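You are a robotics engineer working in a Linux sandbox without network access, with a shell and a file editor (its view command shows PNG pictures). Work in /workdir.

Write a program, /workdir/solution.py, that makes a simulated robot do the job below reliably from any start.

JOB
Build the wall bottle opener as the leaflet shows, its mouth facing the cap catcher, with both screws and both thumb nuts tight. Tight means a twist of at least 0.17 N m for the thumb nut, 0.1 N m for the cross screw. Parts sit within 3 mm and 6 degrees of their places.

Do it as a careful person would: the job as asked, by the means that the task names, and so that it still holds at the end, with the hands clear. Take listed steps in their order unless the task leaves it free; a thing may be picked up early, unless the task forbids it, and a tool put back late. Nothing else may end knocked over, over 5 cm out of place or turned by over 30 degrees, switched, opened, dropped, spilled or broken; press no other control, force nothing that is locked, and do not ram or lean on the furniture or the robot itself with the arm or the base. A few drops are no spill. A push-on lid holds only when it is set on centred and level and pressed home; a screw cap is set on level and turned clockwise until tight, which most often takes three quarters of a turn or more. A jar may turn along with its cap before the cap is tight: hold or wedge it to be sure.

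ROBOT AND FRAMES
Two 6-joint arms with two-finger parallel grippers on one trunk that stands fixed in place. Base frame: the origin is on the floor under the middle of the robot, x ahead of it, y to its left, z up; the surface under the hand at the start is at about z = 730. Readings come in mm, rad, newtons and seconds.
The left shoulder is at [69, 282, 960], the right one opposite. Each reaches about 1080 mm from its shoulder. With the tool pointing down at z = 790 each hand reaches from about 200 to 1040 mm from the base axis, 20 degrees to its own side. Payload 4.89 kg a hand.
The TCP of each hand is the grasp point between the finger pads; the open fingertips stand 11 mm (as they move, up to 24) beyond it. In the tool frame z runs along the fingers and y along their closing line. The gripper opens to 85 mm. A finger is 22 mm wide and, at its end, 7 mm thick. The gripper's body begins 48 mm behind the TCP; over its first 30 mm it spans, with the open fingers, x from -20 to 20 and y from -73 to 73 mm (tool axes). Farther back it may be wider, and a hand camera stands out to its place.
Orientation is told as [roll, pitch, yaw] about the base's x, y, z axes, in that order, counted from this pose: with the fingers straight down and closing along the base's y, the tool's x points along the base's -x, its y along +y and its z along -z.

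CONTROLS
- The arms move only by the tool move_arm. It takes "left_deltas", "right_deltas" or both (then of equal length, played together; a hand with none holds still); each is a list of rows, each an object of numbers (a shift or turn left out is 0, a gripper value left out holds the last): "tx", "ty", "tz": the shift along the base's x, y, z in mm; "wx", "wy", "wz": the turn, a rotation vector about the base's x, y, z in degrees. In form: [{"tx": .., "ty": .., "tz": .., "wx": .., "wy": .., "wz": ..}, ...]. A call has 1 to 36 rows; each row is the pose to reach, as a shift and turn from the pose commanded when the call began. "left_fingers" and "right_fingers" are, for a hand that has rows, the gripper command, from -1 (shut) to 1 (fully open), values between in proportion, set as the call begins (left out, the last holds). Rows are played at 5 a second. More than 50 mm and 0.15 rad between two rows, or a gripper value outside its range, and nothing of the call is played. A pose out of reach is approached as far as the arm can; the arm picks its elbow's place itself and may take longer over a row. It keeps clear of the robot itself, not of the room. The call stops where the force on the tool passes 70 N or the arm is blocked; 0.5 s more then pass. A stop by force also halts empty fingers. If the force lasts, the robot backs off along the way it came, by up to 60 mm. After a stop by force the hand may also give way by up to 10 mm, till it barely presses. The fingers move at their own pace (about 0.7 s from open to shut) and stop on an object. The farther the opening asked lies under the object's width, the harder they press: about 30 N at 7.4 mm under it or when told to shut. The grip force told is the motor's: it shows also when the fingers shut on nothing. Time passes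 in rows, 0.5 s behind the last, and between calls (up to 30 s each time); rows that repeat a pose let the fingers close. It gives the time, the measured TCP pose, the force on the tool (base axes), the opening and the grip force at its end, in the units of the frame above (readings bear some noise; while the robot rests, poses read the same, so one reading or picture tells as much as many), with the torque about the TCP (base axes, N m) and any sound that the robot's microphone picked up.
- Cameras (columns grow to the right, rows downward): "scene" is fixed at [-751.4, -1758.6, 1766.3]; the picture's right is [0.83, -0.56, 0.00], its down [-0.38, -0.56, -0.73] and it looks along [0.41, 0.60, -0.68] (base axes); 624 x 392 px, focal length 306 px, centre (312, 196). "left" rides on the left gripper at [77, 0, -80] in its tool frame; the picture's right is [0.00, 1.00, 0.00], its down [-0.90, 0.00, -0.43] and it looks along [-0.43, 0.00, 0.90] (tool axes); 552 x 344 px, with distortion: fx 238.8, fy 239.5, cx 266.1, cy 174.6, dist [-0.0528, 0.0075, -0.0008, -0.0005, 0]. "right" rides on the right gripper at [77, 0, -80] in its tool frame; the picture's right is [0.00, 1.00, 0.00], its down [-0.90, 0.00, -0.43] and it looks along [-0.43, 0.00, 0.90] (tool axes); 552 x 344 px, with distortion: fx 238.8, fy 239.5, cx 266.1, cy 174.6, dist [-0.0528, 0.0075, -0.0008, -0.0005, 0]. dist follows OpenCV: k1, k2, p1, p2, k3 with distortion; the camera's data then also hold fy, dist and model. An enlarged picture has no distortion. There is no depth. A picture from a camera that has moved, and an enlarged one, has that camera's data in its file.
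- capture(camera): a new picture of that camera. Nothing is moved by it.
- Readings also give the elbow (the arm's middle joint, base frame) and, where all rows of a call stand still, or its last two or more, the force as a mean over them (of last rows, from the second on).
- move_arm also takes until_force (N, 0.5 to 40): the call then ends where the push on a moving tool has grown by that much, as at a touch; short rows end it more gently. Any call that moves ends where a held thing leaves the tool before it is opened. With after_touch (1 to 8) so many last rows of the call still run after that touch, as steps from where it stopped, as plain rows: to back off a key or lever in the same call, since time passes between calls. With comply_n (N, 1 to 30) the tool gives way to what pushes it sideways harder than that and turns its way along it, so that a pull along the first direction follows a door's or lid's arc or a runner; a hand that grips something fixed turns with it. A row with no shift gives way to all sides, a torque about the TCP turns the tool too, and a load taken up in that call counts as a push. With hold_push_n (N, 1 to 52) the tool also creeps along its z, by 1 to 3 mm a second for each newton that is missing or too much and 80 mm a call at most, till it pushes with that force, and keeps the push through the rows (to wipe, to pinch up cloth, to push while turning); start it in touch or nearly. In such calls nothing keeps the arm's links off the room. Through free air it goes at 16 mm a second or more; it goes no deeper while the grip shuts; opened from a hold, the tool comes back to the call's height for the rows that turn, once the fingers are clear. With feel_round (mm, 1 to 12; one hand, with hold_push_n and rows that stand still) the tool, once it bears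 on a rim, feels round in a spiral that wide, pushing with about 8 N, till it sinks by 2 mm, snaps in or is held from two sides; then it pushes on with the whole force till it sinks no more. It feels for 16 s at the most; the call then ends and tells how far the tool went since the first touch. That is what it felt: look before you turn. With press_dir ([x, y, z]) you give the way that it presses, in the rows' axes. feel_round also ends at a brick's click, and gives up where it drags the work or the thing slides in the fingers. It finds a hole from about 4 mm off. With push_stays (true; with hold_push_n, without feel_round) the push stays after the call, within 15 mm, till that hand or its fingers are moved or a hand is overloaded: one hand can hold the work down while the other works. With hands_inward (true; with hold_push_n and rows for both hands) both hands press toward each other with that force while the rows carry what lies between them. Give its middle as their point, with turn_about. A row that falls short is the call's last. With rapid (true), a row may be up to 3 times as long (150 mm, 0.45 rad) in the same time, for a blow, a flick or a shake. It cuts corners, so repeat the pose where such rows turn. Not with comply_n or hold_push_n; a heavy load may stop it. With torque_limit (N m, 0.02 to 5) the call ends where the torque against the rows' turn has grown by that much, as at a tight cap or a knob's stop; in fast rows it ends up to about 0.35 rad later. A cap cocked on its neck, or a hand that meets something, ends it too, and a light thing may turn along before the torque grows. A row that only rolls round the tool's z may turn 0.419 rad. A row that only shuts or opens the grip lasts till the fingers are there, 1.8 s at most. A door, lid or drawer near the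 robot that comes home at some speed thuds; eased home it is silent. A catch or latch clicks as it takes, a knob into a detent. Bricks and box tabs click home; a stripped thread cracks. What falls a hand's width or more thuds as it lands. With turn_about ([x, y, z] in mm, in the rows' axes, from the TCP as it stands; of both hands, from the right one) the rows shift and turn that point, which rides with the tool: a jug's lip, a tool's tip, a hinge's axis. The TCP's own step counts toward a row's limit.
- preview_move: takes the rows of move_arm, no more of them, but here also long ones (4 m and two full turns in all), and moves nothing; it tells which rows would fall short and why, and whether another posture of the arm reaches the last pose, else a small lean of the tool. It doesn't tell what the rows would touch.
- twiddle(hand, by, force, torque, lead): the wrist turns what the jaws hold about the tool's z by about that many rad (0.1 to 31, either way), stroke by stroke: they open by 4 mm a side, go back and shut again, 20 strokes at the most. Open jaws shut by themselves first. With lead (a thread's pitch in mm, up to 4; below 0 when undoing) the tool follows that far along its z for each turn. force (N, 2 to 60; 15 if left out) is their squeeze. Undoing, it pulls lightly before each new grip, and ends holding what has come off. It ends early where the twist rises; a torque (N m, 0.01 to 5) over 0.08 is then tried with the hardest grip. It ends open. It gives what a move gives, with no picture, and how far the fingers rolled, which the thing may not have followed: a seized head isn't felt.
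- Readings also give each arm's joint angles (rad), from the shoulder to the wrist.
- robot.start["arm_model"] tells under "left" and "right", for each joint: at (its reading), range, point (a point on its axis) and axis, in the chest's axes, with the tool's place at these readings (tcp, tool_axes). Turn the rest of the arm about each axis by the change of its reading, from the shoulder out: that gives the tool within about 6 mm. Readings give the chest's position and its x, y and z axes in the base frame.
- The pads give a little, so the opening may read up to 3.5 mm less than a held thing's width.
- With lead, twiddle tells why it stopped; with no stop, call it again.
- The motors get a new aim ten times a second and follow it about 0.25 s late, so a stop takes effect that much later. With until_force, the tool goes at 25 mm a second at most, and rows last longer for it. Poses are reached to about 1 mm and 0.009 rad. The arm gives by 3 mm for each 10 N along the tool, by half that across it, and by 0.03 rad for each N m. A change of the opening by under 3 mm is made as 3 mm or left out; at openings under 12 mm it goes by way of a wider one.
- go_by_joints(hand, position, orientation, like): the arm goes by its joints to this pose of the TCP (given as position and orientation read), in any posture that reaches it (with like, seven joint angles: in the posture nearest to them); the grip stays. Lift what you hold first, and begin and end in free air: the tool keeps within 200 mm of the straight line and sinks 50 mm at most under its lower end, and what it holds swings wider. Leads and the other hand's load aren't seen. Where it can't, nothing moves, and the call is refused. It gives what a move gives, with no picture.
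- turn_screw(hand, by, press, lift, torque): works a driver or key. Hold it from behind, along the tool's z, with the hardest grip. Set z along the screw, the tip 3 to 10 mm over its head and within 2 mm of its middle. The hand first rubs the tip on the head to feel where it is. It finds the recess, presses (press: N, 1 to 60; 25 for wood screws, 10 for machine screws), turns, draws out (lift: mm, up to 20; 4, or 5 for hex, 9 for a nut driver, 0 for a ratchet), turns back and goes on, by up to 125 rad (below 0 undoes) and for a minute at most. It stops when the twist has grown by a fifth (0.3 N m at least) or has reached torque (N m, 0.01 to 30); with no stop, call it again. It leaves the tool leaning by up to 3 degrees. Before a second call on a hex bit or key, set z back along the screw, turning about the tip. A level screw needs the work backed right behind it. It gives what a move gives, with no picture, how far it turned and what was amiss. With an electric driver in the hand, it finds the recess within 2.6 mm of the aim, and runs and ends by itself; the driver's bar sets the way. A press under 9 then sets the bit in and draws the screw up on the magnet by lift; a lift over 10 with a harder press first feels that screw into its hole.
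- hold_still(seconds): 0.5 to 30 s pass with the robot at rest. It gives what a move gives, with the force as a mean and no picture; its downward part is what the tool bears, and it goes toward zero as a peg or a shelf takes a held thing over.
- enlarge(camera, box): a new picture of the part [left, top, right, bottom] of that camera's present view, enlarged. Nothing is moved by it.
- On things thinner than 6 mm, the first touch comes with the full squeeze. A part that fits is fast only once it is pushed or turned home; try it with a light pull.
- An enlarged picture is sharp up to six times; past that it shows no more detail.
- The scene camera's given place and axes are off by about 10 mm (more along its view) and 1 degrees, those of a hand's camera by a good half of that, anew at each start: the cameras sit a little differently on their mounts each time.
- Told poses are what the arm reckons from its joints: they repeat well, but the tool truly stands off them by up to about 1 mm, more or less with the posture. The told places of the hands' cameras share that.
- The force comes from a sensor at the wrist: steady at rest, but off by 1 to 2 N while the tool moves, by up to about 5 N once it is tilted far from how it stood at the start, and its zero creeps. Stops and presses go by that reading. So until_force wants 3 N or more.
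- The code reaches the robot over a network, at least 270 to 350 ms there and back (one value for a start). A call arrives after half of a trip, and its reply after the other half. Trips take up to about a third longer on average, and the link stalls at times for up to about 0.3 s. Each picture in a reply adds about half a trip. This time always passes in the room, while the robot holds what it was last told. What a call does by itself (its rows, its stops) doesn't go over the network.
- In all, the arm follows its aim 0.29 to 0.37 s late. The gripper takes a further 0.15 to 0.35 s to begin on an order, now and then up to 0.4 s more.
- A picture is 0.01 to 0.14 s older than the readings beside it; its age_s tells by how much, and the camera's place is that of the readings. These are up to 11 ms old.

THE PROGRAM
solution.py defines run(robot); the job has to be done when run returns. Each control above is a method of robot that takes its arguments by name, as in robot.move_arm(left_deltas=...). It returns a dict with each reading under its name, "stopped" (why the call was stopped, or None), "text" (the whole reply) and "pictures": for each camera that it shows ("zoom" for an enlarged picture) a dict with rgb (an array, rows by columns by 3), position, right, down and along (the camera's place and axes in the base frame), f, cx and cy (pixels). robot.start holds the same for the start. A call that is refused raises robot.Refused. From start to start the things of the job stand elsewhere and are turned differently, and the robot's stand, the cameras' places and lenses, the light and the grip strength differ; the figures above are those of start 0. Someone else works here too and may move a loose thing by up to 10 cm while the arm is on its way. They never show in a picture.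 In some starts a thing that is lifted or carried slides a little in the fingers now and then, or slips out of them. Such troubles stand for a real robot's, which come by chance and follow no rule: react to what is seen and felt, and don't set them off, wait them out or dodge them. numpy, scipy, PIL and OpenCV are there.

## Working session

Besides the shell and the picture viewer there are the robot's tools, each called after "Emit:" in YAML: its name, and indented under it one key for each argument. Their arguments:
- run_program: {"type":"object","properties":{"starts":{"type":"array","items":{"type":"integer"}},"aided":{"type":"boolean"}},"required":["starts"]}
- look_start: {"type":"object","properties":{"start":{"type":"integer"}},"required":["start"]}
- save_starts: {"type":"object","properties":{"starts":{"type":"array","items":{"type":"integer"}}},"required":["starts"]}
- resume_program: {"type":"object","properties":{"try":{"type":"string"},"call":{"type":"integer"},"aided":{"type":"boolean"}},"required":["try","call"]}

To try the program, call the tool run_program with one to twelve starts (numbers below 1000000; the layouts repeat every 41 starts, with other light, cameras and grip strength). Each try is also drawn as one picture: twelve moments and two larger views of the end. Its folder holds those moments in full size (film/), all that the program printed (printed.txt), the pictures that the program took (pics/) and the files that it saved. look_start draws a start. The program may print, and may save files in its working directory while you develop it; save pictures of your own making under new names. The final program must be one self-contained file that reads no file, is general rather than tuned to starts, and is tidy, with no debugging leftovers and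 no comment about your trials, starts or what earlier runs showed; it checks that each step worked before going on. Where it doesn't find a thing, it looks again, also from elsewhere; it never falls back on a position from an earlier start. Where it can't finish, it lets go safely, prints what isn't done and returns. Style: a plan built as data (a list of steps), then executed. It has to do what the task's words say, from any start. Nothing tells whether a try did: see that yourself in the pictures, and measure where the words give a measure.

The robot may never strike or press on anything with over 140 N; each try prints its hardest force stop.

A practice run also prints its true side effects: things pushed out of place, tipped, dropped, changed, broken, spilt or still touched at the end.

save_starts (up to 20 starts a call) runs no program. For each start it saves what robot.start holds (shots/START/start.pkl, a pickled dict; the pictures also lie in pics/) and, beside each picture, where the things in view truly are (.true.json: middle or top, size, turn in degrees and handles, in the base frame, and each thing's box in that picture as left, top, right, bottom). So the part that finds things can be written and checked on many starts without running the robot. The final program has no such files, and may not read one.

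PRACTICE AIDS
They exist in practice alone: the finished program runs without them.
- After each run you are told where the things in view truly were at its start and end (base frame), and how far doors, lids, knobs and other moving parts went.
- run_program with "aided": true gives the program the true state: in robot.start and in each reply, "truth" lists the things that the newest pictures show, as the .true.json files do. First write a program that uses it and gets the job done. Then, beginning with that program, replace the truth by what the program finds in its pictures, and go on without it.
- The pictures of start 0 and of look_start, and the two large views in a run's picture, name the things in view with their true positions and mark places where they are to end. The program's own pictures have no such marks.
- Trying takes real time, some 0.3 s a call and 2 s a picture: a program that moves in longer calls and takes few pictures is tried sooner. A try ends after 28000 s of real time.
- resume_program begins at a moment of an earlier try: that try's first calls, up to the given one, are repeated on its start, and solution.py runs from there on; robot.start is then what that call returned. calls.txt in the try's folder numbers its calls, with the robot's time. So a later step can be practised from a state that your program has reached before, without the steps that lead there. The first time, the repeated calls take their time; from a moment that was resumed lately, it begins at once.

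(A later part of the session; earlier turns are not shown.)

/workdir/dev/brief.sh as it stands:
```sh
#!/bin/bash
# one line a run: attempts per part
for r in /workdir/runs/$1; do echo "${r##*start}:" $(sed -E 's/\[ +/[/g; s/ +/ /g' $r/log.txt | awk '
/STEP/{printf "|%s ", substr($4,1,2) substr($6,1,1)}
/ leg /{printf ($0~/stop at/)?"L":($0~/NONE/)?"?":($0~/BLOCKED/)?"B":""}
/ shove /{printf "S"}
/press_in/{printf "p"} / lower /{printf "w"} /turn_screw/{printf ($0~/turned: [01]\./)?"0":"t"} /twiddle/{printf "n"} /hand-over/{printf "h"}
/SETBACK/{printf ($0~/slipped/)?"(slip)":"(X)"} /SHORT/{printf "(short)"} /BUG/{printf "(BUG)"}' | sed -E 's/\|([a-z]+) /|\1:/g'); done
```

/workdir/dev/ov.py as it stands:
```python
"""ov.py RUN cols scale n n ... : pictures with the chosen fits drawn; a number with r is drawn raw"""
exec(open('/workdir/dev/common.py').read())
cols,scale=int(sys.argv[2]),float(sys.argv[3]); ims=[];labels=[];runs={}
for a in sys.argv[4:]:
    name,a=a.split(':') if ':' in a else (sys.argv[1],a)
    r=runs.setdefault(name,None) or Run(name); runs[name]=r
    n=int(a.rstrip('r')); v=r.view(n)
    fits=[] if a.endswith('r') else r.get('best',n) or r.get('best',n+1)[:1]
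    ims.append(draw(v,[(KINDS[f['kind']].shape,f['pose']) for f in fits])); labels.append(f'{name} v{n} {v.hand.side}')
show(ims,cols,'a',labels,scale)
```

Emit:
run_program:
  starts: [145,149,152,153,154,155,156,157,158,159,160,161]

```text
start 145: the program ran to its end; ended at 1705 s after 536 calls; force stops 0; side effects: none; picture: runs/030_start145/film.png
truly, at the start (base frame, mm): oak backboard middle [592.0, -143.0, 771.0], turned -7.0 degrees; notched catcher side middle [647.0, -289.0, 766.0], turned -87.0 degrees; notched catcher side middle [649.0, -337.0, 766.0], turned -87.0 degrees; catcher bottom middle [651.0, -385.0, 762.0], turned -87.0 degrees; front slat middle [844.0, -213.0, 736.0], turned 139.0 degrees; front slat middle [901.0, -410.0, 736.0], turned 156.0 degrees; cast opener middle [788.0, 63.0, 746.0], turned -29.0 degrees; thumb nut middle [940.0, -255.0, 737.0], turned -102.0 degrees; thumb nut middle [838.0, -105.0, 737.0], turned -73.0 degrees; cross screw middle [837.0, 206.0, 734.0], turned 101.0 degrees; cross screw middle [933.0, 156.0, 734.0], turned 141.0 degrees; panel rack middle [649.0, -337.0, 743.0], turned -87.0 degrees; cross screwdriver middle [723.0, 321.0, 745.0], turned -8.0 degrees; opener blank middle [718.0, 458.0, 741.0], turned 0.0 degrees; screw block middle [913.0, 80.0, 741.0], turned -90.0 degrees
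truly, at the end (base frame, mm): oak backboard middle [595.0, -135.0, 771.0], turned -7.0 degrees; notched catcher side middle [680.0, -198.0, 772.0], turned -97.0 degrees; notched catcher side middle [693.0, -95.0, 772.0], turned -97.0 degrees; catcher bottom middle [725.0, -151.0, 768.0], turned -7.0 degrees; front slat middle [661.0, -143.0, 800.0], turned 173.0 degrees; front slat middle [712.0, -149.0, 800.0], turned 173.0 degrees; cast opener middle [520.0, -127.0, 763.0], turned -7.0 degrees; thumb nut middle [712.0, -150.0, 813.0], turned 89.0 degrees; thumb nut middle [661.0, -143.0, 813.0], turned 115.0 degrees; cross screw middle [517.0, -157.0, 748.0], turned 125.0 degrees; cross screw middle [524.0, -96.0, 748.0], turned -130.0 degrees; backing square middle [663.0, 540.0, 736.0], turned -90.0 degrees; opener blank middle [718.0, 458.0, 741.0], turned 0.0 degrees; maple bottle opener middle [623.0, -865.0, 741.0], turned -90.0 degrees; heel block middle [748.0, 540.0, 743.0], turned -90.0 degrees; jig base middle [728.0, 750.0, 771.0], turned -90.0 degrees
Could not set the first screw in its hole: the screw is not where it was seen.
The bottle opener is built.

start 149: the program ran to its end; ended at 1799 s after 557 calls; force stops 0; side effects: none; picture: runs/030_start149/film.png
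truly, at the start (base frame, mm): oak backboard middle [629.0, 113.0, 771.0], turned 129.0 degrees; notched catcher side middle [782.0, -165.0, 766.0], turned -122.0 degrees; notched catcher side middle [756.0, -205.0, 766.0], turned -122.0 degrees; catcher bottom middle [731.0, -246.0, 762.0], turned -122.0 degrees; front slat middle [858.0, -77.0, 736.0], turned -82.0 degrees; front slat middle [1080.0, -166.0, 736.0], turned 164.0 degrees; cast opener middle [610.0, 323.0, 746.0], turned -89.0 degrees; thumb nut middle [879.0, -102.0, 740.0], turned 35.0 degrees; thumb nut middle [801.0, 307.0, 737.0], turned 167.0 degrees; cross screw middle [836.0, -13.0, 734.0], turned 2.0 degrees; cross screw middle [821.0, 62.0, 734.0], turned -168.0 degrees; panel rack middle [756.0, -205.0, 743.0], turned -122.0 degrees; cross screwdriver middle [837.0, 466.0, 745.0], turned -4.0 degrees; screw block middle [913.0, 230.0, 741.0], turned -90.0 degrees; opener blank middle [718.0, 608.0, 741.0], turned 0.0 degrees
truly, at the end (base frame, mm): oak backboard middle [627.0, 114.0, 771.0], turned 129.0 degrees; notched catcher side middle [528.0, 153.0, 772.0], turned 39.0 degrees; notched catcher side middle [609.0, 219.0, 772.0], turned 39.0 degrees; catcher bottom middle [545.0, 215.0, 768.0], turned -51.0 degrees; front slat middle [585.0, 166.0, 800.0], turned -51.0 degrees; front slat middle [551.0, 205.0, 800.0], turned 129.0 degrees; cast opener middle [673.0, 56.0, 763.0], turned 129.0 degrees; thumb nut middle [552.0, 206.0, 813.0], turned 29.0 degrees; thumb nut middle [585.0, 165.0, 813.0], turned -18.0 degrees; cross screw middle [650.0, 36.0, 748.0], turned -22.0 degrees; cross screw middle [698.0, 76.0, 748.0], turned 178.0 degrees; maple bottle opener middle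 [623.0, -715.0, 741.0], turned -90.0 degrees; backing square middle [663.0, 690.0, 736.0], turned -90.0 degrees; walnut bottle opener middle [623.0, -795.0, 741.0], turned -90.0 degrees; opener blank middle [718.0, 608.0, 741.0], turned 0.0 degrees; heel block middle [748.0, 690.0, 743.0], turned -90.0 degrees
The bottle opener is built.

start 152: the program ran to its end; ended at 1860 s after 576 calls; force stops 0; side effects: none; picture: runs/030_start152/film.png
truly, at the start (base frame, mm): oak backboard middle [670.0, 33.0, 771.0], turned 168.0 degrees; notched catcher side middle [655.0, -120.0, 766.0], turned -88.0 degrees; notched catcher side middle [657.0, -168.0, 766.0], turned -88.0 degrees; catcher bottom middle [659.0, -216.0, 762.0], turned -88.0 degrees; front slat middle [806.0, -351.0, 736.0], turned 178.0 degrees; front slat middle [1091.0, -255.0, 736.0], turned 119.0 degrees; cast opener middle [638.0, 299.0, 746.0], turned 141.0 degrees; thumb nut middle [1024.0, -223.0, 737.0], turned 52.0 degrees; thumb nut middle [779.0, 167.0, 737.0], turned 112.0 degrees; cross screw middle [836.0, -183.0, 734.0], turned 33.0 degrees; panel rack middle [657.0, -168.0, 743.0], turned -88.0 degrees
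truly, at the end (base frame, mm): oak backboard middle [670.0, 34.0, 771.0], turned 169.0 degrees; notched catcher side middle [590.0, 102.0, 772.0], turned -101.0 degrees; notched catcher side middle [570.0, 0.0, 772.0], turned -101.0 degrees; catcher bottom middle [543.0, 59.0, 768.0], turned -11.0 degrees; front slat middle [605.0, 46.0, 800.0], turned -11.0 degrees; front slat middle [555.0, 56.0, 800.0], turned -11.0 degrees; cast opener middle [743.0, 20.0, 763.0], turned 169.0 degrees; thumb nut middle [554.0, 56.0, 813.0], turned -109.0 degrees; thumb nut middle [605.0, 47.0, 813.0], turned -70.0 degrees; cross screw middle [738.0, -11.0, 748.0], turned 31.0 degrees; cross screw middle [750.0, 50.0, 748.0], turned -135.0 degrees; backing square middle [713.0, 590.0, 736.0], turned -90.0 degrees; maple bottle opener middle [673.0, -815.0, 741.0], turned -90.0 degrees
Could not set the first screw in its hole: the fingers missed the screw.
The bottle opener is built.

start 153: the program ran to its end; ended at 1916 s after 592 calls; force stops 0; side effects: none; picture: runs/030_start153/film.png
truly, at the start (base frame, mm): oak backboard middle [745.0, 83.0, 771.0], turned -81.0 degrees; notched catcher side middle [701.0, -165.0, 766.0], turned -101.0 degrees; notched catcher side middle [692.0, -213.0, 766.0], turned -101.0 degrees; catcher bottom middle [683.0, -260.0, 762.0], turned -101.0 degrees; front slat middle [916.0, -65.0, 736.0], turned 16.0 degrees; front slat middle [837.0, -273.0, 736.0], turned 121.0 degrees; cast opener middle [536.0, 273.0, 746.0], turned -137.0 degrees; thumb nut middle [898.0, -99.0, 740.0], turned 108.0 degrees; thumb nut middle [800.0, -235.0, 737.0], turned 44.0 degrees; cross screw middle [787.0, 362.0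, 734.0], turned -18.0 degrees; cross screw middle [943.0, 303.0, 734.0], turned 142.0 degrees; cross screwdriver middle [740.0, 455.0, 745.0], turned -13.0 degrees; panel rack middle [692.0, -213.0, 743.0], turned -101.0 degrees; opener blank middle [718.0, 608.0, 741.0], turned 0.0 degrees; screw block middle [913.0, 230.0, 741.0], turned -90.0 degrees; backing square middle [663.0, 690.0, 736.0], turned -90.0 degrees
truly, at the end (base frame, mm): oak backboard middle [749.0, 86.0, 771.0], turned -82.0 degrees; notched catcher side middle [813.0, 2.0, 772.0], turned -172.0 degrees; notched catcher side middle [711.0, -13.0, 772.0], turned 8.0 degrees; catcher bottom middle [767.0, -43.0, 768.0], turned -82.0 degrees; front slat middle [766.0, -31.0, 800.0], turned 99.0 degrees; front slat middle [758.0, 20.0, 800.0], turned 99.0 degrees; cast opener middle [738.0, 159.0, 763.0], turned -82.0 degrees; thumb nut middle [766.0, -31.0, 813.0], turned -59.0 degrees; thumb nut middle [758.0, 20.0, 813.0], turned -104.0 degrees; cross screw middle [707.0, 155.0, 748.0], turned 7.0 degrees; cross screw middle [768.0, 164.0, 748.0], turned 154.0 degrees; maple bottle opener middle [623.0, -715.0, 741.0], turned -90.0 degrees; backing square middle [663.0, 690.0, 736.0], turned -90.0 degrees; walnut bottle opener middle [623.0, -795.0, 741.0], turned -90.0 degrees; opener blank middle [718.0, 608.0, 741.0], turned 0.0 degrees; cross screwdriver middle [737.0, 451.0, 745.0], turned -16.0 degrees
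The bottle opener is built.

start 154: the program ran to its end; ended at 2049 s after 689 calls; force stops 0; side effects: none; picture: runs/030_start154/film.png
truly, at the start (base frame, mm): oak backboard middle [775.0, 71.0, 771.0], turned -91.0 degrees; notched catcher side middle [690.0, -192.0, 766.0], turned -121.0 degrees; notched catcher side middle [665.0, -233.0, 766.0], turned -121.0 degrees; catcher bottom middle [640.0, -274.0, 762.0], turned -121.0 degrees; front slat middle [654.0, -43.0, 736.0], turned -158.0 degrees; front slat middle [858.0, -320.0, 736.0], turned -179.0 degrees; cast opener middle [519.0, 101.0, 746.0], turned -17.0 degrees; thumb nut middle [823.0, -306.0, 737.0], turned 139.0 degrees; thumb nut middle [965.0, -198.0, 737.0], turned 23.0 degrees; cross screw middle [807.0, 306.0, 734.0], turned 28.0 degrees; cross screw middle [781.0, 253.0, 734.0], turned -74.0 degrees; cross screwdriver middle [724.0, 381.0, 745.0], turned -21.0 degrees; panel rack middle [665.0, -233.0, 743.0], turned -121.0 degrees; screw block middle [913.0, 180.0, 741.0], turned -90.0 degrees
truly, at the end (base frame, mm): oak backboard middle [774.0, 69.0, 771.0], turned -91.0 degrees; notched catcher side middle [824.0, -25.0, 772.0], turned 179.0 degrees; notched catcher side middle [719.0, -22.0, 772.0], turned 179.0 degrees; catcher bottom middle [771.0, -61.0, 768.0], turned -91.0 degrees; front slat middle [772.0, 3.0, 800.0], turned -91.0 degrees; front slat middle [771.0, -49.0, 800.0], turned -91.0 degrees; cast opener middle [775.0, 144.0, 763.0], turned -91.0 degrees; thumb nut middle [772.0, 3.0, 813.0], turned -13.0 degrees; thumb nut middle [771.0, -49.0, 813.0], turned -148.0 degrees; cross screw middle [806.0, 143.0, 748.0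], turned 165.0 degrees; cross screw middle [744.0, 144.0, 748.0], turned -6.0 degrees; backing square middle [663.0, 640.0, 736.0], turned -90.0 degrees; maple bottle opener middle [623.0, -765.0, 741.0], turned -90.0 degrees; opener blank middle [718.0, 558.0, 741.0], turned 0.0 degrees; walnut bottle opener middle [623.0, -845.0, 741.0], turned -90.0 degrees; heel block middle [748.0, 640.0, 743.0], turned -90.0 degrees
Could not seat the opener in its pocket: the opener slipped out of the fingers.
Could not stand the second side panel in its groove: the board or the load keeps moving.
Could not run the second thumb nut tight: the thumb nut slipped out of the fingers.
The bottle opener is built.

start 155: the program ran to its end; ended at 1725 s after 527 calls; force stops 0; side effects: none; picture: runs/030_start155/film.png
truly, at the start (base frame, mm): oak backboard middle [597.0, -86.0, 771.0], turned 36.0 degrees; notched catcher side middle [607.0, -295.0, 766.0], turned -60.0 degrees; notched catcher side middle [631.0, -336.0, 766.0], turned -60.0 degrees; catcher bottom middle [656.0, -378.0, 762.0], turned -60.0 degrees; front slat middle [864.0, -389.0, 736.0], turned 160.0 degrees; front slat middle [844.0, -192.0, 736.0], turned 88.0 degrees; cast opener middle [534.0, 146.0, 746.0], turned 41.0 degrees; thumb nut middle [854.0, -165.0, 740.0], turned 88.0 degrees; thumb nut middle [843.0, -234.0, 737.0], turned -111.0 degrees; cross screw middle [832.0, -1.0, 734.0], turned -141.0 degrees; cross screw middle [760.0, 126.0, 734.0], turned -173.0 degrees; panel rack middle [631.0, -336.0, 743.0], turned -60.0 degrees; cross screwdriver middle [645.0, 299.0, 745.0], turned -36.0 degrees
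truly, at the end (base frame, mm): oak backboard middle [600.0, -85.0, 771.0], turned 36.0 degrees; notched catcher side middle [705.0, -72.0, 772.0], turned -54.0 degrees; notched catcher side middle [643.0, 12.0, 772.0], turned -54.0 degrees; catcher bottom middle [704.0, -8.0, 768.0], turned -144.0 degrees; front slat middle [694.0, -15.0, 800.0], turned 37.0 degrees; front slat middle [653.0, -46.0, 800.0], turned 36.0 degrees; cast opener middle [539.0, -129.0, 763.0], turned 36.0 degrees; thumb nut middle [695.0, -15.0, 813.0], turned -78.0 degrees; thumb nut middle [653.0, -46.0, 813.0], turned 83.0 degrees; cross screw middle [558.0, -154.0, 748.0], turned 78.0 degrees; backing square middle [613.0, 540.0, 736.0], turned -90.0 degrees; heel block middle [698.0, 540.0, 743.0], turned -90.0 degrees; opener blank middle [668.0, 458.0, 741.0], turned 0.0 degrees; jig base middle [678.0, 750.0, 771.0], turned -90.0 degrees; maple bottle opener middle [573.0, -865.0, 741.0], turned -90.0 degrees; panel rack middle [631.0, -336.0, 743.0], turned -60.0 degrees
Could not set the second screw in its hole: the fingers missed the screw.
The bottle opener is built.

start 156: the program ran to its end; ended at 1894 s after 583 calls; force stops 0; side effects: none; picture: runs/030_start156/film.png
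truly, at the start (base frame, mm): oak backboard middle [599.0, 125.0, 771.0], turned -7.0 degrees; notched catcher side middle [746.0, -155.0, 766.0], turned -109.0 degrees; notched catcher side middle [730.0, -200.0, 766.0], turned -109.0 degrees; catcher bottom middle [714.0, -245.0, 762.0], turned -109.0 degrees; front slat middle [864.0, -340.0, 736.0], turned -17.0 degrees; front slat middle [864.0, -73.0, 736.0], turned -153.0 degrees; cast opener middle [773.0, 303.0, 746.0], turned -35.0 degrees; thumb nut middle [810.0, 92.0, 737.0], turned 52.0 degrees; thumb nut middle [977.0, -177.0, 737.0], turned -37.0 degrees; cross screw middle [953.0, 160.0, 734.0], turned -2.0 degrees; cross screw middle [857.0, 338.0, 734.0], turned -85.0 degrees; cross screwdriver middle [749.0, 453.0, 745.0], turned -24.0 degrees; panel rack middle [730.0, -200.0, 743.0], turned -109.0 degrees; opener blank middle [718.0, 608.0, 741.0], turned 0.0 degrees; screw block middle [913.0, 230.0, 741.0], turned -90.0 degrees; nut board middle [845.0, 68.0, 743.0], turned -116.0 degrees
truly, at the end (base frame, mm): oak backboard middle [599.0, 126.0, 771.0], turned -7.0 degrees; notched catcher side middle [696.0, 168.0, 772.0], turned -97.0 degrees; notched catcher side middle [684.0, 64.0, 772.0], turned -97.0 degrees; front slat middle [664.0, 119.0, 800.0], turned -7.0 degrees; front slat middle [716.0, 113.0, 800.0], turned -6.0 degrees; cast opener middle [524.0, 134.0, 763.0], turned -7.0 degrees; thumb nut middle [665.0, 119.0, 813.0], turned -109.0 degrees; thumb nut middle [716.0, 113.0, 813.0], turned 179.0 degrees; cross screw middle [528.0, 165.0, 748.0], turned -129.0 degrees; cross screw middle [521.0, 104.0, 748.0], turned -86.0 degrees; maple bottle opener middle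 [623.0, -715.0, 741.0], turned -90.0 degrees; backing square middle [663.0, 690.0, 736.0], turned -90.0 degrees; walnut bottle opener middle [623.0, -795.0, 741.0], turned -90.0 degrees; opener blank middle [718.0, 608.0, 741.0], turned 0.0 degrees; heel block middle [748.0, 690.0, 743.0], turned -90.0 degrees
Could not seat the opener in its pocket: the opener is not where it was seen.
The bottle opener is built.

start 157: the program ran to its end; ended at 2196 s after 705 calls; force stops 0; side effects: none; picture: runs/030_start157/film.png
truly, at the start (base frame, mm): oak backboard middle [721.0, 90.0, 771.0], turned -91.0 degrees; notched catcher side middle [687.0, -162.0, 766.0], turned -94.0 degrees; notched catcher side middle [684.0, -210.0, 766.0], turned -94.0 degrees; catcher bottom middle [680.0, -257.0, 762.0], turned -94.0 degrees; front slat middle [867.0, -131.0, 736.0], turned -36.0 degrees; front slat middle [812.0, -297.0, 736.0], turned -177.0 degrees; cast opener middle [600.0, 354.0, 746.0], turned -79.0 degrees; thumb nut middle [785.0, -174.0, 737.0], turned 50.0 degrees; thumb nut middle [794.0, -95.0, 737.0], turned 20.0 degrees; cross screw middle [729.0, 276.0, 734.0], turned 155.0 degrees; cross screw middle [618.0, 147.0, 734.0], turned -135.0 degrees; panel rack middle [684.0, -210.0, 743.0], turned -94.0 degrees
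truly, at the end (base frame, mm): oak backboard middle [734.0, 88.0, 771.0], turned -87.0 degrees; notched catcher side middle [792.0, -1.0, 772.0], turned -177.0 degrees; notched catcher side middle [688.0, -7.0, 772.0], turned -177.0 degrees; catcher bottom middle [742.0, -42.0, 768.0], turned -87.0 degrees; front slat middle [741.0, -29.0, 800.0], turned -87.0 degrees; front slat middle [738.0, 22.0, 800.0], turned -87.0 degrees; cast opener middle [729.0, 163.0, 763.0], turned -87.0 degrees; thumb nut middle [738.0, 22.0, 813.0], turned 106.0 degrees; thumb nut middle [741.0, -30.0, 813.0], turned 158.0 degrees; cross screw middle [761.0, 165.0, 748.0], turned -26.0 degrees; cross screw middle [699.0, 161.0, 748.0], turned -16.0 degrees; maple bottle opener middle [573.0, -715.0, 741.0], turned -90.0 degrees; backing square middle [613.0, 690.0, 736.0], turned -90.0 degrees; walnut bottle opener middle [573.0, -795.0, 741.0], turned -90.0 degrees; opener blank middle [668.0, 608.0, 741.0], turned 0.0 degrees; heel block middle [698.0, 690.0, 743.0], turned -90.0 degrees
Could not seat the opener in its pocket: the opener slipped out of the fingers.
Could not set the second screw in its hole: the screw slipped out of the fingers.
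Could not set the second screw in its hole: the screw sits badly in the fingers.
Could not look for harm after a setback: the screw slipped out of the fingers.
The bottle opener is built.

start 158: the program ran to its end; ended at 1708 s after 527 calls; force stops 0; side effects: none; picture: runs/030_start158/film.png
truly, at the start (base frame, mm): oak backboard middle [657.0, 40.0, 771.0], turned -38.0 degrees; notched catcher side middle [694.0, -217.0, 766.0], turned -105.0 degrees; notched catcher side middle [682.0, -263.0, 766.0], turned -105.0 degrees; catcher bottom middle [670.0, -310.0, 762.0], turned -105.0 degrees; front slat middle [493.0, -185.0, 736.0], turned -29.0 degrees; front slat middle [732.0, -454.0, 736.0], turned -128.0 degrees; cast opener middle [724.0, 248.0, 746.0], turned -116.0 degrees; thumb nut middle [843.0, 255.0, 737.0], turned 78.0 degrees; thumb nut middle [930.0, -266.0, 737.0], turned 71.0 degrees; cross screw middle [827.0, -136.0, 734.0], turned -35.0 degrees; cross screw middle [852.0, 208.0, 734.0], turned -75.0 degrees; panel rack middle [682.0, -263.0, 743.0], turned -105.0 degrees; cross screwdriver middle [796.0, 328.0, 745.0], turned 3.0 degrees
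truly, at the end (base frame, mm): oak backboard middle [656.0, 40.0, 771.0], turned -37.0 degrees; notched catcher side middle [761.0, 26.0, 772.0], turned -127.0 degrees; notched catcher side middle [697.0, -57.0, 772.0], turned -127.0 degrees; catcher bottom middle [759.0, -38.0, 768.0], turned -37.0 degrees; front slat middle [708.0, 0.0, 800.0], turned -38.0 degrees; front slat middle [750.0, -31.0, 800.0], turned -38.0 degrees; cast opener middle [596.0, 86.0, 763.0], turned -37.0 degrees; thumb nut middle [709.0, 0.0, 813.0], turned -111.0 degrees; thumb nut middle [750.0, -31.0, 813.0], turned -90.0 degrees; cross screw middle [578.0, 61.0, 748.0], turned 33.0 degrees; backing square middle [613.0, 590.0, 736.0], turned -90.0 degrees; maple bottle opener middle [573.0, -815.0, 741.0], turned -90.0 degrees; opener blank middle [668.0, 508.0, 741.0], turned 0.0 degrees; heel block middle [698.0, 590.0, 743.0], turned -90.0 degrees; jig base middle [678.0, 800.0, 771.0], turned -90.0 degrees; walnut bottle opener middle [573.0, -895.0, 741.0], turned -90.0 degrees
Could not set the first screw in its hole: the screw slipped out of the fingers.
The bottle opener is built.

start 159: the program ran to its end; ended at 1680 s after 510 calls; force stops 0; side effects: none; picture: runs/030_start159/film.png
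truly, at the start (base frame, mm): oak backboard middle [736.0, -91.0, 771.0], turned 88.0 degrees; notched catcher side middle [792.0, -279.0, 766.0], turned -93.0 degrees; notched catcher side middle [789.0, -327.0, 766.0], turned -93.0 degrees; catcher bottom middle [786.0, -375.0, 762.0], turned -93.0 degrees; front slat middle [531.0, -296.0, 736.0], turned -12.0 degrees; front slat middle [893.0, -426.0, 736.0], turned -15.0 degrees; cast opener middle [584.0, -113.0, 746.0], turned -129.0 degrees; thumb nut middle [616.0, 59.0, 737.0], turned -38.0 degrees; thumb nut middle [848.0, -226.0, 737.0], turned 153.0 degrees; cross screw middle [909.0, 125.0, 734.0], turned -146.0 degrees; cross screw middle [669.0, 165.0, 734.0], turned 2.0 degrees; panel rack middle [789.0, -327.0, 743.0], turned -93.0 degrees; opener blank middle [668.0, 408.0, 741.0], turned 0.0 degrees
truly, at the end (base frame, mm): oak backboard middle [734.0, -91.0, 771.0], turned 88.0 degrees; notched catcher side middle [686.0, 3.0, 772.0], turned -2.0 degrees; notched catcher side middle [790.0, -1.0, 772.0], turned -2.0 degrees; catcher bottom middle [739.0, 39.0, 768.0], turned -92.0 degrees; front slat middle [737.0, -25.0, 800.0], turned 88.0 degrees; front slat middle [739.0, 27.0, 800.0], turned -92.0 degrees; cast opener middle [732.0, -166.0, 763.0], turned 88.0 degrees; thumb nut middle [737.0, -26.0, 813.0], turned 141.0 degrees; thumb nut middle [739.0, 26.0, 813.0], turned 38.0 degrees; cross screw middle [700.0, -165.0, 748.0], turned -37.0 degrees; cross screw middle [762.0, -168.0, 748.0], turned 161.0 degrees; backing square middle [613.0, 490.0, 736.0], turned -90.0 degrees; jig base middle [678.0, 700.0, 771.0], turned -90.0 degrees; heel block middle [698.0, 490.0, 743.0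], turned -90.0 degrees; opener blank middle [668.0, 408.0, 741.0], turned 0.0 degrees; maple bottle opener middle [573.0, -915.0, 741.0], turned -90.0 degrees
The bottle opener is built.

start 160: the program ran to its end; ended at 2057 s after 667 calls; force stops 0; side effects: none; picture: runs/030_start160/film.png
truly, at the start (base frame, mm): oak backboard middle [718.0, 0.0, 771.0], turned -90.0 degrees; notched catcher side middle [614.0, -225.0, 766.0], turned -108.0 degrees; notched catcher side middle [599.0, -271.0, 766.0], turned -108.0 degrees; catcher bottom middle [584.0, -316.0, 762.0], turned -108.0 degrees; front slat middle [861.0, -244.0, 736.0], turned 23.0 degrees; front slat middle [769.0, -245.0, 736.0], turned -174.0 degrees; cast opener middle [515.0, 50.0, 746.0], turned -114.0 degrees; thumb nut middle [845.0, -122.0, 737.0], turned -48.0 degrees; thumb nut middle [917.0, -37.0, 742.0], turned -102.0 degrees; cross screw middle [740.0, 171.0, 734.0], turned -14.0 degrees; cross screw middle [812.0, -71.0, 734.0], turned 69.0 degrees; panel rack middle [599.0, -271.0, 743.0], turned -108.0 degrees; cross screwdriver middle [819.0, 357.0, 745.0], turned 34.0 degrees; screw block middle [863.0, 130.0, 741.0], turned -90.0 degrees; opener blank middle [668.0, 508.0, 741.0], turned 0.0 degrees
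truly, at the end (base frame, mm): oak backboard middle [714.0, 0.0, 771.0], turned -90.0 degrees; notched catcher side middle [765.0, -93.0, 772.0], turned 180.0 degrees; notched catcher side middle [661.0, -92.0, 772.0], turned 179.0 degrees; catcher bottom middle [712.0, -130.0, 768.0], turned -90.0 degrees; front slat middle [712.0, -119.0, 800.0], turned 90.0 degrees; front slat middle [713.0, -67.0, 800.0], turned -90.0 degrees; cast opener middle [715.0, 74.0, 763.0], turned -90.0 degrees; thumb nut middle [713.0, -66.0, 813.0], turned 140.0 degrees; thumb nut middle [713.0, -118.0, 813.0], turned 68.0 degrees; cross screw middle [684.0, 75.0, 748.0], turned -4.0 degrees; cross screw middle [746.0, 74.0, 748.0], turned -51.0 degrees; backing square middle [613.0, 590.0, 736.0], turned -90.0 degrees; maple bottle opener middle [573.0, -815.0, 741.0], turned -90.0 degrees; opener blank middle [668.0, 508.0, 741.0], turned 0.0 degrees; heel block middle [698.0, 590.0, 743.0], turned -90.0 degrees; jig base middle [678.0, 800.0, 771.0], turned -90.0 degrees
Could not set the second screw in its hole: the fingers missed the screw.
Could not set the second screw in its hole: the fingers missed the screw.
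Could not set the second screw in its hole: the fingers missed the screw.
The bottle opener is built.

start 161: the program ran to its end; ended at 1779 s after 527 calls; force stops 0; side effects: none; picture: runs/030_start161/film.png
truly, at the start (base frame, mm): oak backboard middle [642.0, 168.0, 771.0], turned 131.0 degrees; notched catcher side middle [670.0, -198.0, 766.0], turned -60.0 degrees; notched catcher side middle [695.0, -240.0, 766.0], turned -60.0 degrees; catcher bottom middle [719.0, -281.0, 762.0], turned -60.0 degrees; front slat middle [796.0, -44.0, 736.0], turned 95.0 degrees; front slat middle [919.0, -203.0, 736.0], turned 20.0 degrees; cast opener middle [636.0, -53.0, 746.0], turned 124.0 degrees; thumb nut middle [871.0, -97.0, 737.0], turned 172.0 degrees; thumb nut middle [1030.0, -217.0, 737.0], turned 161.0 degrees; cross screw middle [935.0, 113.0, 734.0], turned 106.0 degrees; cross screw middle [862.0, 231.0, 734.0], turned 122.0 degrees; panel rack middle [695.0, -240.0, 743.0], turned -60.0 degrees
truly, at the end (base frame, mm): oak backboard middle [641.0, 168.0, 771.0], turned 131.0 degrees; notched catcher side middle [619.0, 271.0, 772.0], turned -139.0 degrees; notched catcher side middle [541.0, 202.0, 772.0], turned 42.0 degrees; catcher bottom middle [555.0, 265.0, 768.0], turned -49.0 degrees; front slat middle [597.0, 216.0, 800.0], turned 132.0 degrees; front slat middle [563.0, 256.0, 800.0], turned 132.0 degrees; cast opener middle [691.0, 112.0, 763.0], turned 131.0 degrees; thumb nut middle [597.0, 217.0, 813.0], turned 26.0 degrees; thumb nut middle [563.0, 256.0, 813.0], turned 40.0 degrees; cross screw middle [714.0, 132.0, 748.0], turned -169.0 degrees; backing square middle [713.0, 640.0,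 736.0], turned -90.0 degrees; maple bottle opener middle [673.0, -765.0, 741.0], turned -90.0 degrees
The bottle opener is built.
```

```bash
cd /workdir; dev/brief.sh '030_*'; for r in runs/030*; do echo -n "${r##*/} "; grep turn_screw $r/log.txt | grep twist | sed -E 's/\[ +/[/g; s/ +/ /g' | awk '{printf "%s ",$7}'; grep -c "torque asked" $r/log.txt; done; for s in 152 155 160; do grep -B6 "fingers missed the screw" runs/030_start$s/log.txt | sed -E 's/\[ +/[/g; s/ +/ /g' | cut -c1-170 | grep -E "recogn|leg|last look|grasp|SETB"; done
```

```text
145: |lot:|seo:p|sef:L(X)|loh:|sef:w|ses:Lw|drf:httt|drs:ttt|pus:h|stf:p|sts:p|stb:ppppp|laf:ww|las:ww|ruf:nnn|rus:nnn
149: |lot:|seo:p|sef:Lw|ses:LLw|drf:httt|drs:ttt0|pus:h|stf:p|sts:p|stb:pp|laf:w|las:?SLw|ruf:nnn|rus:nn
152: |lot:|seo:p|sef:L(X)|loh:|sef:Lw|ses:Lw|drf:httt|drs:ttt|pus:h|stf:p|sts:p|stb:pp|laf:ww|las:Lww|ruf:nnn|rus:Lnnn
153: |lot:|seo:p|sef:Lw|ses:Lw|drf:Lhttt|drs:ttt|pus:h|stf:p|sts:p|stb:pp|laf:ww|las:Lww|ruf:nnn|rus:Lnnn
154: |lot:|seo:p(slip)|loh:|seo:p|sef:Lw|ses:Lw|drf:Lhttt|drs:ttt|pus:h|stf:p|sts:p(X)|loh:|sts:p|stb:pppp|laf:ww|las:w|ruf:nnn|rus:L(slip)|loh:|rus:nnn
155: |lot:|seo:p|sef:Lw|ses:L(X)|loh:|ses:Lw|drf:httt|drs:ttt|pus:h|stf:p|sts:p|stb:pp|laf:ww|las:ww|ruf:nnn|rus:nnn
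156: |lot:|seo:(X)|loh:|seo:p|sef:?SLw|ses:LLw|drf:h0ttt|drs:ttt|pus:h|stf:p|sts:p|stb:ppp|laf:ww|las:ww|ruf:nnn|rus:Lnnn
157: |lot:|seo:p(slip)|loh:|seo:p|sef:LLw|ses:L(slip)|loh:|ses:?S(X)|loh:(slip)|loh:|ses:www|drf:Lhttt|drs:ttt|pus:h|stf:p|sts:p|stb:pp|laf:ww|las:w|ruf:LLnnn|rus:nnn
158: |lot:|seo:p|sef:L(slip)|loh:|sef:Lw|ses:Lw|drf:httt|drs:ttt|pus:h|stf:pp|sts:p|stb:pp|laf:ww|las:w|ruf:nn|rus:nnn
159: |lot:|seo:p|sef:Lw|ses:Lw|drf:httt|drs:ttt|pus:h|stf:p|sts:p|stb:pp|laf:ww|las:ww|ruf:nnn|rus:nn
160: |lot:|seo:p|sef:Lw|ses:L(X)|loh:|ses:L(X)|loh:|ses:(X)|loh:|ses:Lw|drf:httt|drs:ttt|pus:h|stf:p|sts:p|stb:pp|laf:ww|las:ww|ruf:nnn|rus:LLnn
161: |lot:|seo:p|sef:Lw|ses:Lw|drf:httt|drs:ttt|pus:h|stf:p|sts:p|stb:pp|laf:ww|las:w|ruf:nnn|rus:Lnnn
030_start145 16.19] 15.77] 2
030_start149 16.87] 13.62] 2
030_start152 15.49] 15.5 2
030_start153 16.46] 15.84] 2
030_start154 16.02] 16.04] 2
030_start155 16.97] 16.76] 2
030_start156 16.49] 13.34] 2
030_start157 16.15] 16.68] 2
030_start158 14.84] 15.75] 2
030_start159 16.15] 16.13] 2
030_start160 16.55] 16.81] 2
030_start161 16.36] 17.8 2
[178s v35] recognised screw right support 0.68 fill 0.61 at [836. -182. 734.] scores [0.86 1.22 1.23 0.81 0.85 1.13 1.15 0.52 0.78 1.24]
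[178s v35] leg screw right grip 2 stop at [655. 225. 732.] lean 0
[182s v36] last look screw support 0.76 205 moved [-0.03 -0.18 -0.02] 
[192s v36] grasp screw right opening 0.0 of 10.9 force [-0.14 -0.07 0.4 ]
[193s v36] SETBACK Setback('the fingers missed the screw') grasp:1669 < take:1649 < fetch:1783 < pick:2141 < set_screw:2220
[298s v49] recognised screw left support 0.63 fill 0.48 at [832. -0. 734.] scores [0.75 1.19 1.19 0.93 0.78 0.07 1.12 -0.06 0.6 1.2 ]
[298s v49] leg screw right grip 11 stop at [655. 155. 732.] lean 15
[312s v50] last look screw support 0.76 238 moved [-0.09 0.44 0.03] 
[320s v50] grasp screw right opening 0.0 of 10.9 force [-0.74 0.12 0.04]
[322s v50] SETBACK Setback('the fingers missed the screw') grasp:1669 < take:1649 < fetch:1783 < pick:2141 < set_screw:2220
[422s v71] recognised screw right support 0.59 fill 0.46 at [539. -0. 734.] scores [0.79 1.13 0.77 0.64 -0.03 -0.03 -0.28 0.75 1.13]
[422s v71] leg screw left grip 1 last lean 60
[436s v72] last look screw support 0.67 206 moved [0.57 -2.04 -0.01] 
[444s v72] grasp screw left opening 0.0 of 10.9 force [2.27 1.41 -0.88]
[446s v72] SETBACK Setback('the fingers missed the screw') grasp:1669 < take:1649 < fetch:1783 < pick:2141 < set_screw:2220
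[516s v80] recognised screw left support 0.73 fill 0.6 at [520. 140. 734.] scores [1.27 1.29 0.89 0.81 0.81 1.15 -0.11 -0.25 0.85 1.29]
[516s v80] leg screw left grip 1 last lean 60
[523s v81] last look screw support 0.49 206 moved [0.6 -2.24 -0.01] 
[530s v81] grasp screw left opening 0.0 of 10.9 force [1.65 1.11 -0.63]
[532s v81] SETBACK Setback('the fingers missed the screw') grasp:1669 < take:1649 < fetch:1783 < pick:2141 < set_screw:2220
[550s v85] recognised screw left support 0.71 fill 0.48 at [518. 150. 734.] scores [-0.55 1.25 1.26 0.88 0.78 1.17 1.17 0.85 0.81 1.26]
[550s v85] leg screw left grip 1 last lean 60
[558s v86] last look screw support 0.57 205 moved [-1.98 -0.62 -0. ] 
[567s v86] grasp screw left opening 0.0 of 10.9 force [2.07 0.55 -0.74]
[569s v86] SETBACK Setback('the fingers missed the screw') grasp:1669 < take:1649 < fetch:1783 < pick:2141 < set_screw:2220
```

```bash
cd /workdir && grep -E " lens " runs/030_start160/log.txt | sed -E 's/\[ +/[/g; s/ +/ /g' | cut -c1-170;  grep -B16 -A8 "keeps moving" runs/030_start154/log.txt | sed -E 's/\[ +/[/g; s/ +/ /g' | cut -c1-170; python3 dev/ov.py 030_start160 4 0.7 70 71 72 80 81 85 86 95
```

```text
[59s v16] lens right 0.96 1 [-2.1 2.37 -2.29] [-0.3 0.11 -0.01] [0. 0. 0.07]
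[84s v20] lens left 0.94 1 [-0.19 -3.02 1.58] [0.41 0.17 0.37] [-0.22 0.36 2.37]
[1148s v134] load side panel support 0.81 231 slid [0.13 0.05 4.26] [-0.04 0.48 -0.04] 
[1150s v135] board backboard support 0.88 436 moved [0.31 0.29 -0.15] 
[1150s v136] alone side panel support 0.87 117 slid [0.03 0.02 -0.02] [0.02 -0.28 0.02] 
[1150s v137] load side panel support 0.84 231 slid [-0.07 -0.07 0.17] [0.03 0.23 0.13] 
[1153s v138] board backboard support 0.89 444 moved [0.02 0.03 0.02] 
[1153s v139] alone side panel support 0.82 117 slid [-0. 0.06 0.03] [0. -0.09 -0.05] 
[1153s v140] load side panel support 0.86 231 slid [0.03 -0.02 0.04] [0. -0.06 0.05] 
[1156s v141] board backboard support 0.89 444 moved [-0. -0.12 -0. ] 
[1156s v142] alone side panel support 0.82 117 slid [-0.02 0.06 0. ] [0.02 -0.01 -0.08] 
[1156s v143] load side panel support 0.87 231 slid [-0.02 0. 0.04] [-0.02 0.03 -0. ] 
[1159s v144] board backboard support 0.88 444 moved [0.01 0.01 0.01] 
[1159s v145] alone side panel support 0.82 117 slid [-0.04 0.06 -0.01] [0.03 -0.05 -0.07] 
[1159s v146] load side panel support 0.84 231 slid [-0.03 0.03 0.05] [0.01 0.05 -0.03] 
[1162s v147] board backboard support 0.88 444 moved [-0. 0.11 -0.02] 
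[1162s v148] alone side panel support 0.8 117 slid [-0.07 0.03 0.04] [-0. 0.03 -0.06] 
[1162s v149] load side panel support 0.84 231 slid [0.04 -0.02 -0.01] [-0.02 -0.1 -0.01] 
[1162s v149] SETBACK Setback('the board or the load keeps moving') sight:2030 < corner_first:2079 < press_in:2098 < seat_part:2208
[1162s v149] STEP look for harm after a setback cpu 111
[1187s v151] board backboard support 0.89 2062 moved [0.49 0.53 0.91] 
[1187s v151] STEP stand the second side panel in its groove cpu 112
[1203s v153] recognised side panel right support 0.92 fill 0.75 at [500. -120. 758.] scores [1.46 1.49 1.49 1.41 1.41 1.49 1.49]
[1203s v153] leg side panel left grip 0 last lean 0
[1215s v154] last look side panel support 0.87 198 moved [-0.2 -0.33 0.09] 
[1223s v154] grasp side panel left opening 9.9 of 10 force [-0.05 -0.66 0.33]
[1225s v154] weight side panel [0.01 -0.01 0.85]
```

View /workdir/pics/a.png

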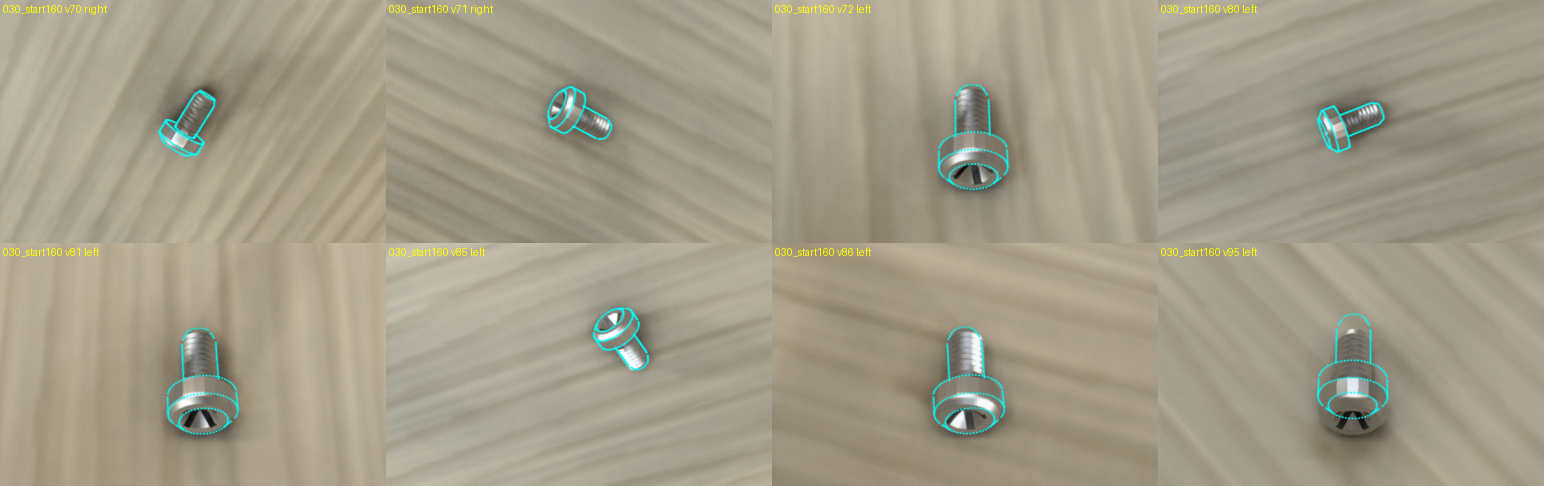

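```bash
cd /workdir && grep -B26 "keeps moving" runs/030_start154/log.txt | head -12 | sed -E 's/\[ +/[/g; s/ +/ /g' | cut -c1-170; awk '{t=$0} /11[3-6][0-9]\.[0-9]/{print substr($0,1,260)}' runs/030_start154/calls.txt | sed -n 1,30p; cat src/b_arm.py | sed -n 60,176p; grep -h " lens " runs/0{28,29,30}*/log.txt | sed -E 's/\[ +/[/g; s/ +/ /g; s/ \]/]/g' | awk '{gsub(/\]/,"",$NF); printf "%s ",$NF}'
```

```text
[1098s v127] confirm side panel support 0.84 401 off [0.22 -0.5 -0.43] [-0.44 -0.22 0.04] 
[1098s v127] STEP stand the second side panel in its groove cpu 102
[1110s v129] recognised side panel right support 0.91 fill 0.66 at [689. -193. 766.] scores [1.5 1.5 1.43 0.7 0.65 1.5 1.5 ]
[1110s v129] leg side panel left grip 0 last lean 0
[1122s v130] last look side panel support 0.89 198 moved [0.29 0.06 -0.07] 
[1133s v130] grasp side panel left opening 9.9 of 10 force [0.31 -0.65 0.37]
[1136s v130] weight side panel [0.12 -0.11 0.66]
[1137s v131] load side panel support 0.83 114 slid [-0.34 -0.28 -0.03] [-0.05 -0.38 -0.39] 
[1143s v132] board backboard support 0.89 437 moved [-0.31 -0.99 -0.23] 
[1148s v133] alone side panel support 0.84 117 slid [0.19 0.05 3.98] [-0.01 0.37 -0.05] 
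[1148s v134] load side panel support 0.81 231 slid [0.13 0.05 4.26] [-0.04 0.48 -0.04] 
[1150s v135] board backboard support 0.88 436 moved [0.31 0.29 -0.15] 
393 1131.6 s move_arm
394 1133.4 s move_arm
395 1135.5 s move_arm
396 1136.8 s move_arm
397 1137.1 s enlarge
398 1142.6 s move_arm
399 1142.9 s enlarge
400 1143.4 s enlarge
401 1148.5 s move_arm
402 1148.8 s enlarge
403 1150.2 s move_arm
404 1150.5 s enlarge
405 1151.0 s enlarge
406 1151.7 s enlarge
407 1153.1 s move_arm
408 1153.4 s enlarge
409 1154.0 s enlarge
410 1154.7 s enlarge
411 1156.1 s move_arm
412 1156.4 s enlarge
413 1157.0 s enlarge
414 1157.7 s enlarge
415 1159.1 s move_arm
416 1159.4 s enlarge
417 1160.0 s enlarge
418 1160.7 s enlarge
419 1162.1 s move_arm
420 1162.4 s enlarge
421 1163.0 s enlarge
422 1163.7 s enlarge
        middle, ahead, link = self.wrist(T)
        forearm_end = middle - WRIST_LINK * link - self.base
        stretch = np.hypot(dot(forearm_end, ahead), forearm_end[..., 2])
        bend = np.degrees(np.arctan2(link[..., 2], dot(link, ahead)))
        sideways = self.sign * dot(T[..., :3, 2], np.cross(Z, ahead))
        trunk = 290 + 0.3 * np.maximum(-self.sign * middle[..., 1] - 220, 0)
        return ((270 + spare < stretch) & (stretch < UPPER_ARM + FOREARM - 6 - spare) & (-60 < bend) & (bend < 100)
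                & (-0.95 < sideways) & (sideways < 0.77 - spare / 400) & (middle[..., 0] > trunk + spare)
                & (np.abs(self.roll(T)) < 170 - spare / 2))

    def between(self, A, B, step=45.0, angle_step=8.0):
        """Poses from A to B on a straight line; the hand rolls the way that its wrist allows."""
        lean = rotvec_of(swing(A[:3, 2], B[:3, 2]))
        twist = rotvec_of((turn(lean) @ A[:3, :3]).T @ B[:3, :3])[2]
        shift = B[:3, 3] - A[:3, 3]
        untwisted = pose(B[:3, 3], turn(lean) @ A[:3, :3])
        roll = self.roll(A) + wrap(self.roll(untwisted) - self.roll(A))
        twist -= 360 * round((self.roll(B) - (roll - twist)) / 360)
        angle = np.hypot(np.linalg.norm(lean), twist)
        count = max(1, int(np.ceil(max(np.linalg.norm(shift) / step, angle / angle_step))))
        return [pose(A[:3, 3] + s * shift, turn(s * lean) @ A[:3, :3] @ turn(Z * s * twist))
                for s in np.arange(1, count + 1) / count]

    def play(self, poses, opening=None, pressing=False, **options):
        """One call of move_arm through these poses. A hand that falls short of them aims from where it is, unless it is
        meant to be pressing on something. Fingers that close further at a touch have lost their load, and are opened
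        before they lift what they have caught instead."""
        before, touching = self.opening, opening is None and (pressing or "until_force" in options)
        rows = [dict(zip(("tx", "ty", "tz", "wx", "wy", "wz"),
                         map(float, np.r_[T[:3, 3] - self.aim[:3, 3], rotvec_of(T[:3, :3] @ self.aim[:3, :3].T)])))
                for T in poses]
        options[self.side + "_deltas"] = rows
        if opening is not None:
            options[self.side + "_fingers"] = float(np.clip(2 * opening / MAX_OPENING - 1, -1, 1))
        reply = self.read(self.robot.move_arm(**options))
        DEV.call(self, options, reply)  # DEV
        distance, angle = gap(self.pose, poses[-1])
        self.aim = self.pose if reply["stopped"] or not pressing and (distance > 1.5 or angle > 1) else poses[-1]
        for hand in (self, self.mate):
            if hand.load and f"({hand.side} hand): the held thing left" in (reply["stopped"] or ""):
                hand.lose()
        if self.load and touching and self.opening < before - 4:
            self.lose(falls=False)
        return reply

    def lose(self, falls=True):
        load, self.load = self.load, None
        load.thing.pose, load.thing.lost = self.pose @ load.held, falls
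        self.fingers(load.grip.width + 10)
        raise Setback(f"the {load.thing.kind.name} slipped out of the fingers")

    def follow(self, path, opening=None):
        """Follows poses through free air, and checks that the hand got there."""
        while path:
            count = next((i for i, T in enumerate(path[:36]) if gap(T, self.aim)[1] > 160), 36)
            end = path[:count][-1]
            reply = self.play(path[:count], opening)
            if not reply["stopped"] and 1.5 < gap(self.pose, end)[0] < 40:
                reply = self.play(self.between(self.aim, end, 10))
            distance, angle = gap(self.pose, end)
            if reply["stopped"] or distance > 4 or angle > 3:
                DEV.short(self, path[:count])  # DEV
                raise Setback(f"the {self.side} hand fell short by {distance:.0f} mm ({reply['stopped']})")
            path, opening = path[count:], None

    def move(self, goal, opening=None, step=25.0):
        self.follow(self.between(self.aim, goal, step), opening)

    def approach(self, goal, step):
        """Moves to a pose among other things, and goes back if it touches one."""
        start = self.aim
        if self.play(self.between(start, goal, step), until_force=9)["stopped"]:
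            self.move(start)
            raise Setback(f"the {self.side} hand met something on its way")

    def settle(self, goal):
        """Moves to a pose close by, and aims off once if the hand misses it sideways."""
        self.move(goal)
        miss = (goal[:3, 3] - self.pose[:3, 3]) * vec(1, 1, 0)
        if np.linalg.norm(miss) > 0.65:
            self.play([shifted(self.aim, 0.7 * miss)])

    def wiggle(self, width, twist):
        """Presses down lightly and circles outward, so that the load drops into a hole close by."""
        start, k = self.pose, np.arange(26)
        shifts = [width * min(0.3 + i / 25, 1) * along(55 * i) - Z * min(0.5 + i / 10, 1.4) for i in k]
        path = [pose(start[:3, 3] + shift, turn(Z * twist * np.sin(0.65 * i)) @ start[:3, :3])
                for i, shift in zip(k, shifts)]
        self.play(path + [shifted(start, -Z * 1.4)], pressing=True)

    def feel(self, shift, force=4.0, step=4.0):
        """Moves by a shift or till it touches something, and tells whether it did."""
        return bool(self.play(self.between(self.aim, shifted(self.aim, shift), step), until_force=force)["stopped"])

    def fingers(self, opening):
        self.play([self.aim], opening, pressing=True)

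    def use(self, skill, **arguments):
        reply = self.read(getattr(self.robot, skill)(hand=self.side, **arguments))
        self.aim = self.pose
        return reply

    def look(self, point=None, span=None):
        """An enlarged picture that shows a span of mm round a point, or all that the fingers leave free."""
        box = vec(106, 4, 426, 204)
        if point is not None:
            lens = self.robot.start["pictures"][self.side]
            size = vec(*lens["rgb"].shape[1::-1])
            p = apply(inv(self.pose @ CAMERA_MOUNT @ self.lens_error), point)
            half = size * np.clip(span * lens["f"] / p[2] / size[1], 1 / 6, 1) / 2
            middle = np.clip(lens["f"] * p[:2] / p[2] + (lens["cx"], lens["cy"]), half, size - half)
            box = np.r_[middle - half, middle + half]
        reply = self.robot.enlarge(camera=self.side, box=[int(v) for v in box])
        view = View(reply["pictures"]["zoom"], self)
        self.pose = view.tool
        DEV.picture(self, reply)  # DEV
        return view
-0.2 1.1 0.45 1.09 0.14 0.08 -0.51 0.23 0.18 -0.06 -0.11 1.03 0.17 -0.23 0.02 0.6 0.29 0.65 0.27 0.74 1.53 -0.3 0.13 0.65 0.22 0.1 -0.66 0.21 0.48 2. 0.15 -0.04 1.68 0.31 -1.37 0.71 0.34 0.16 0.03 0.66 0.47 -0.36 0.67 0.34 -0.82 -0.94 -0.42 -0.35 0.07 0.32 -0.24 1.75 0.65 -0.71 1.02 0.33 0.17 -0.2 0.88 -0.77 1.18 0.36 0.44 0.2 -0.55 0.07 0.93 -0.75 0.07 2.37 1.02 -0.36 
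```

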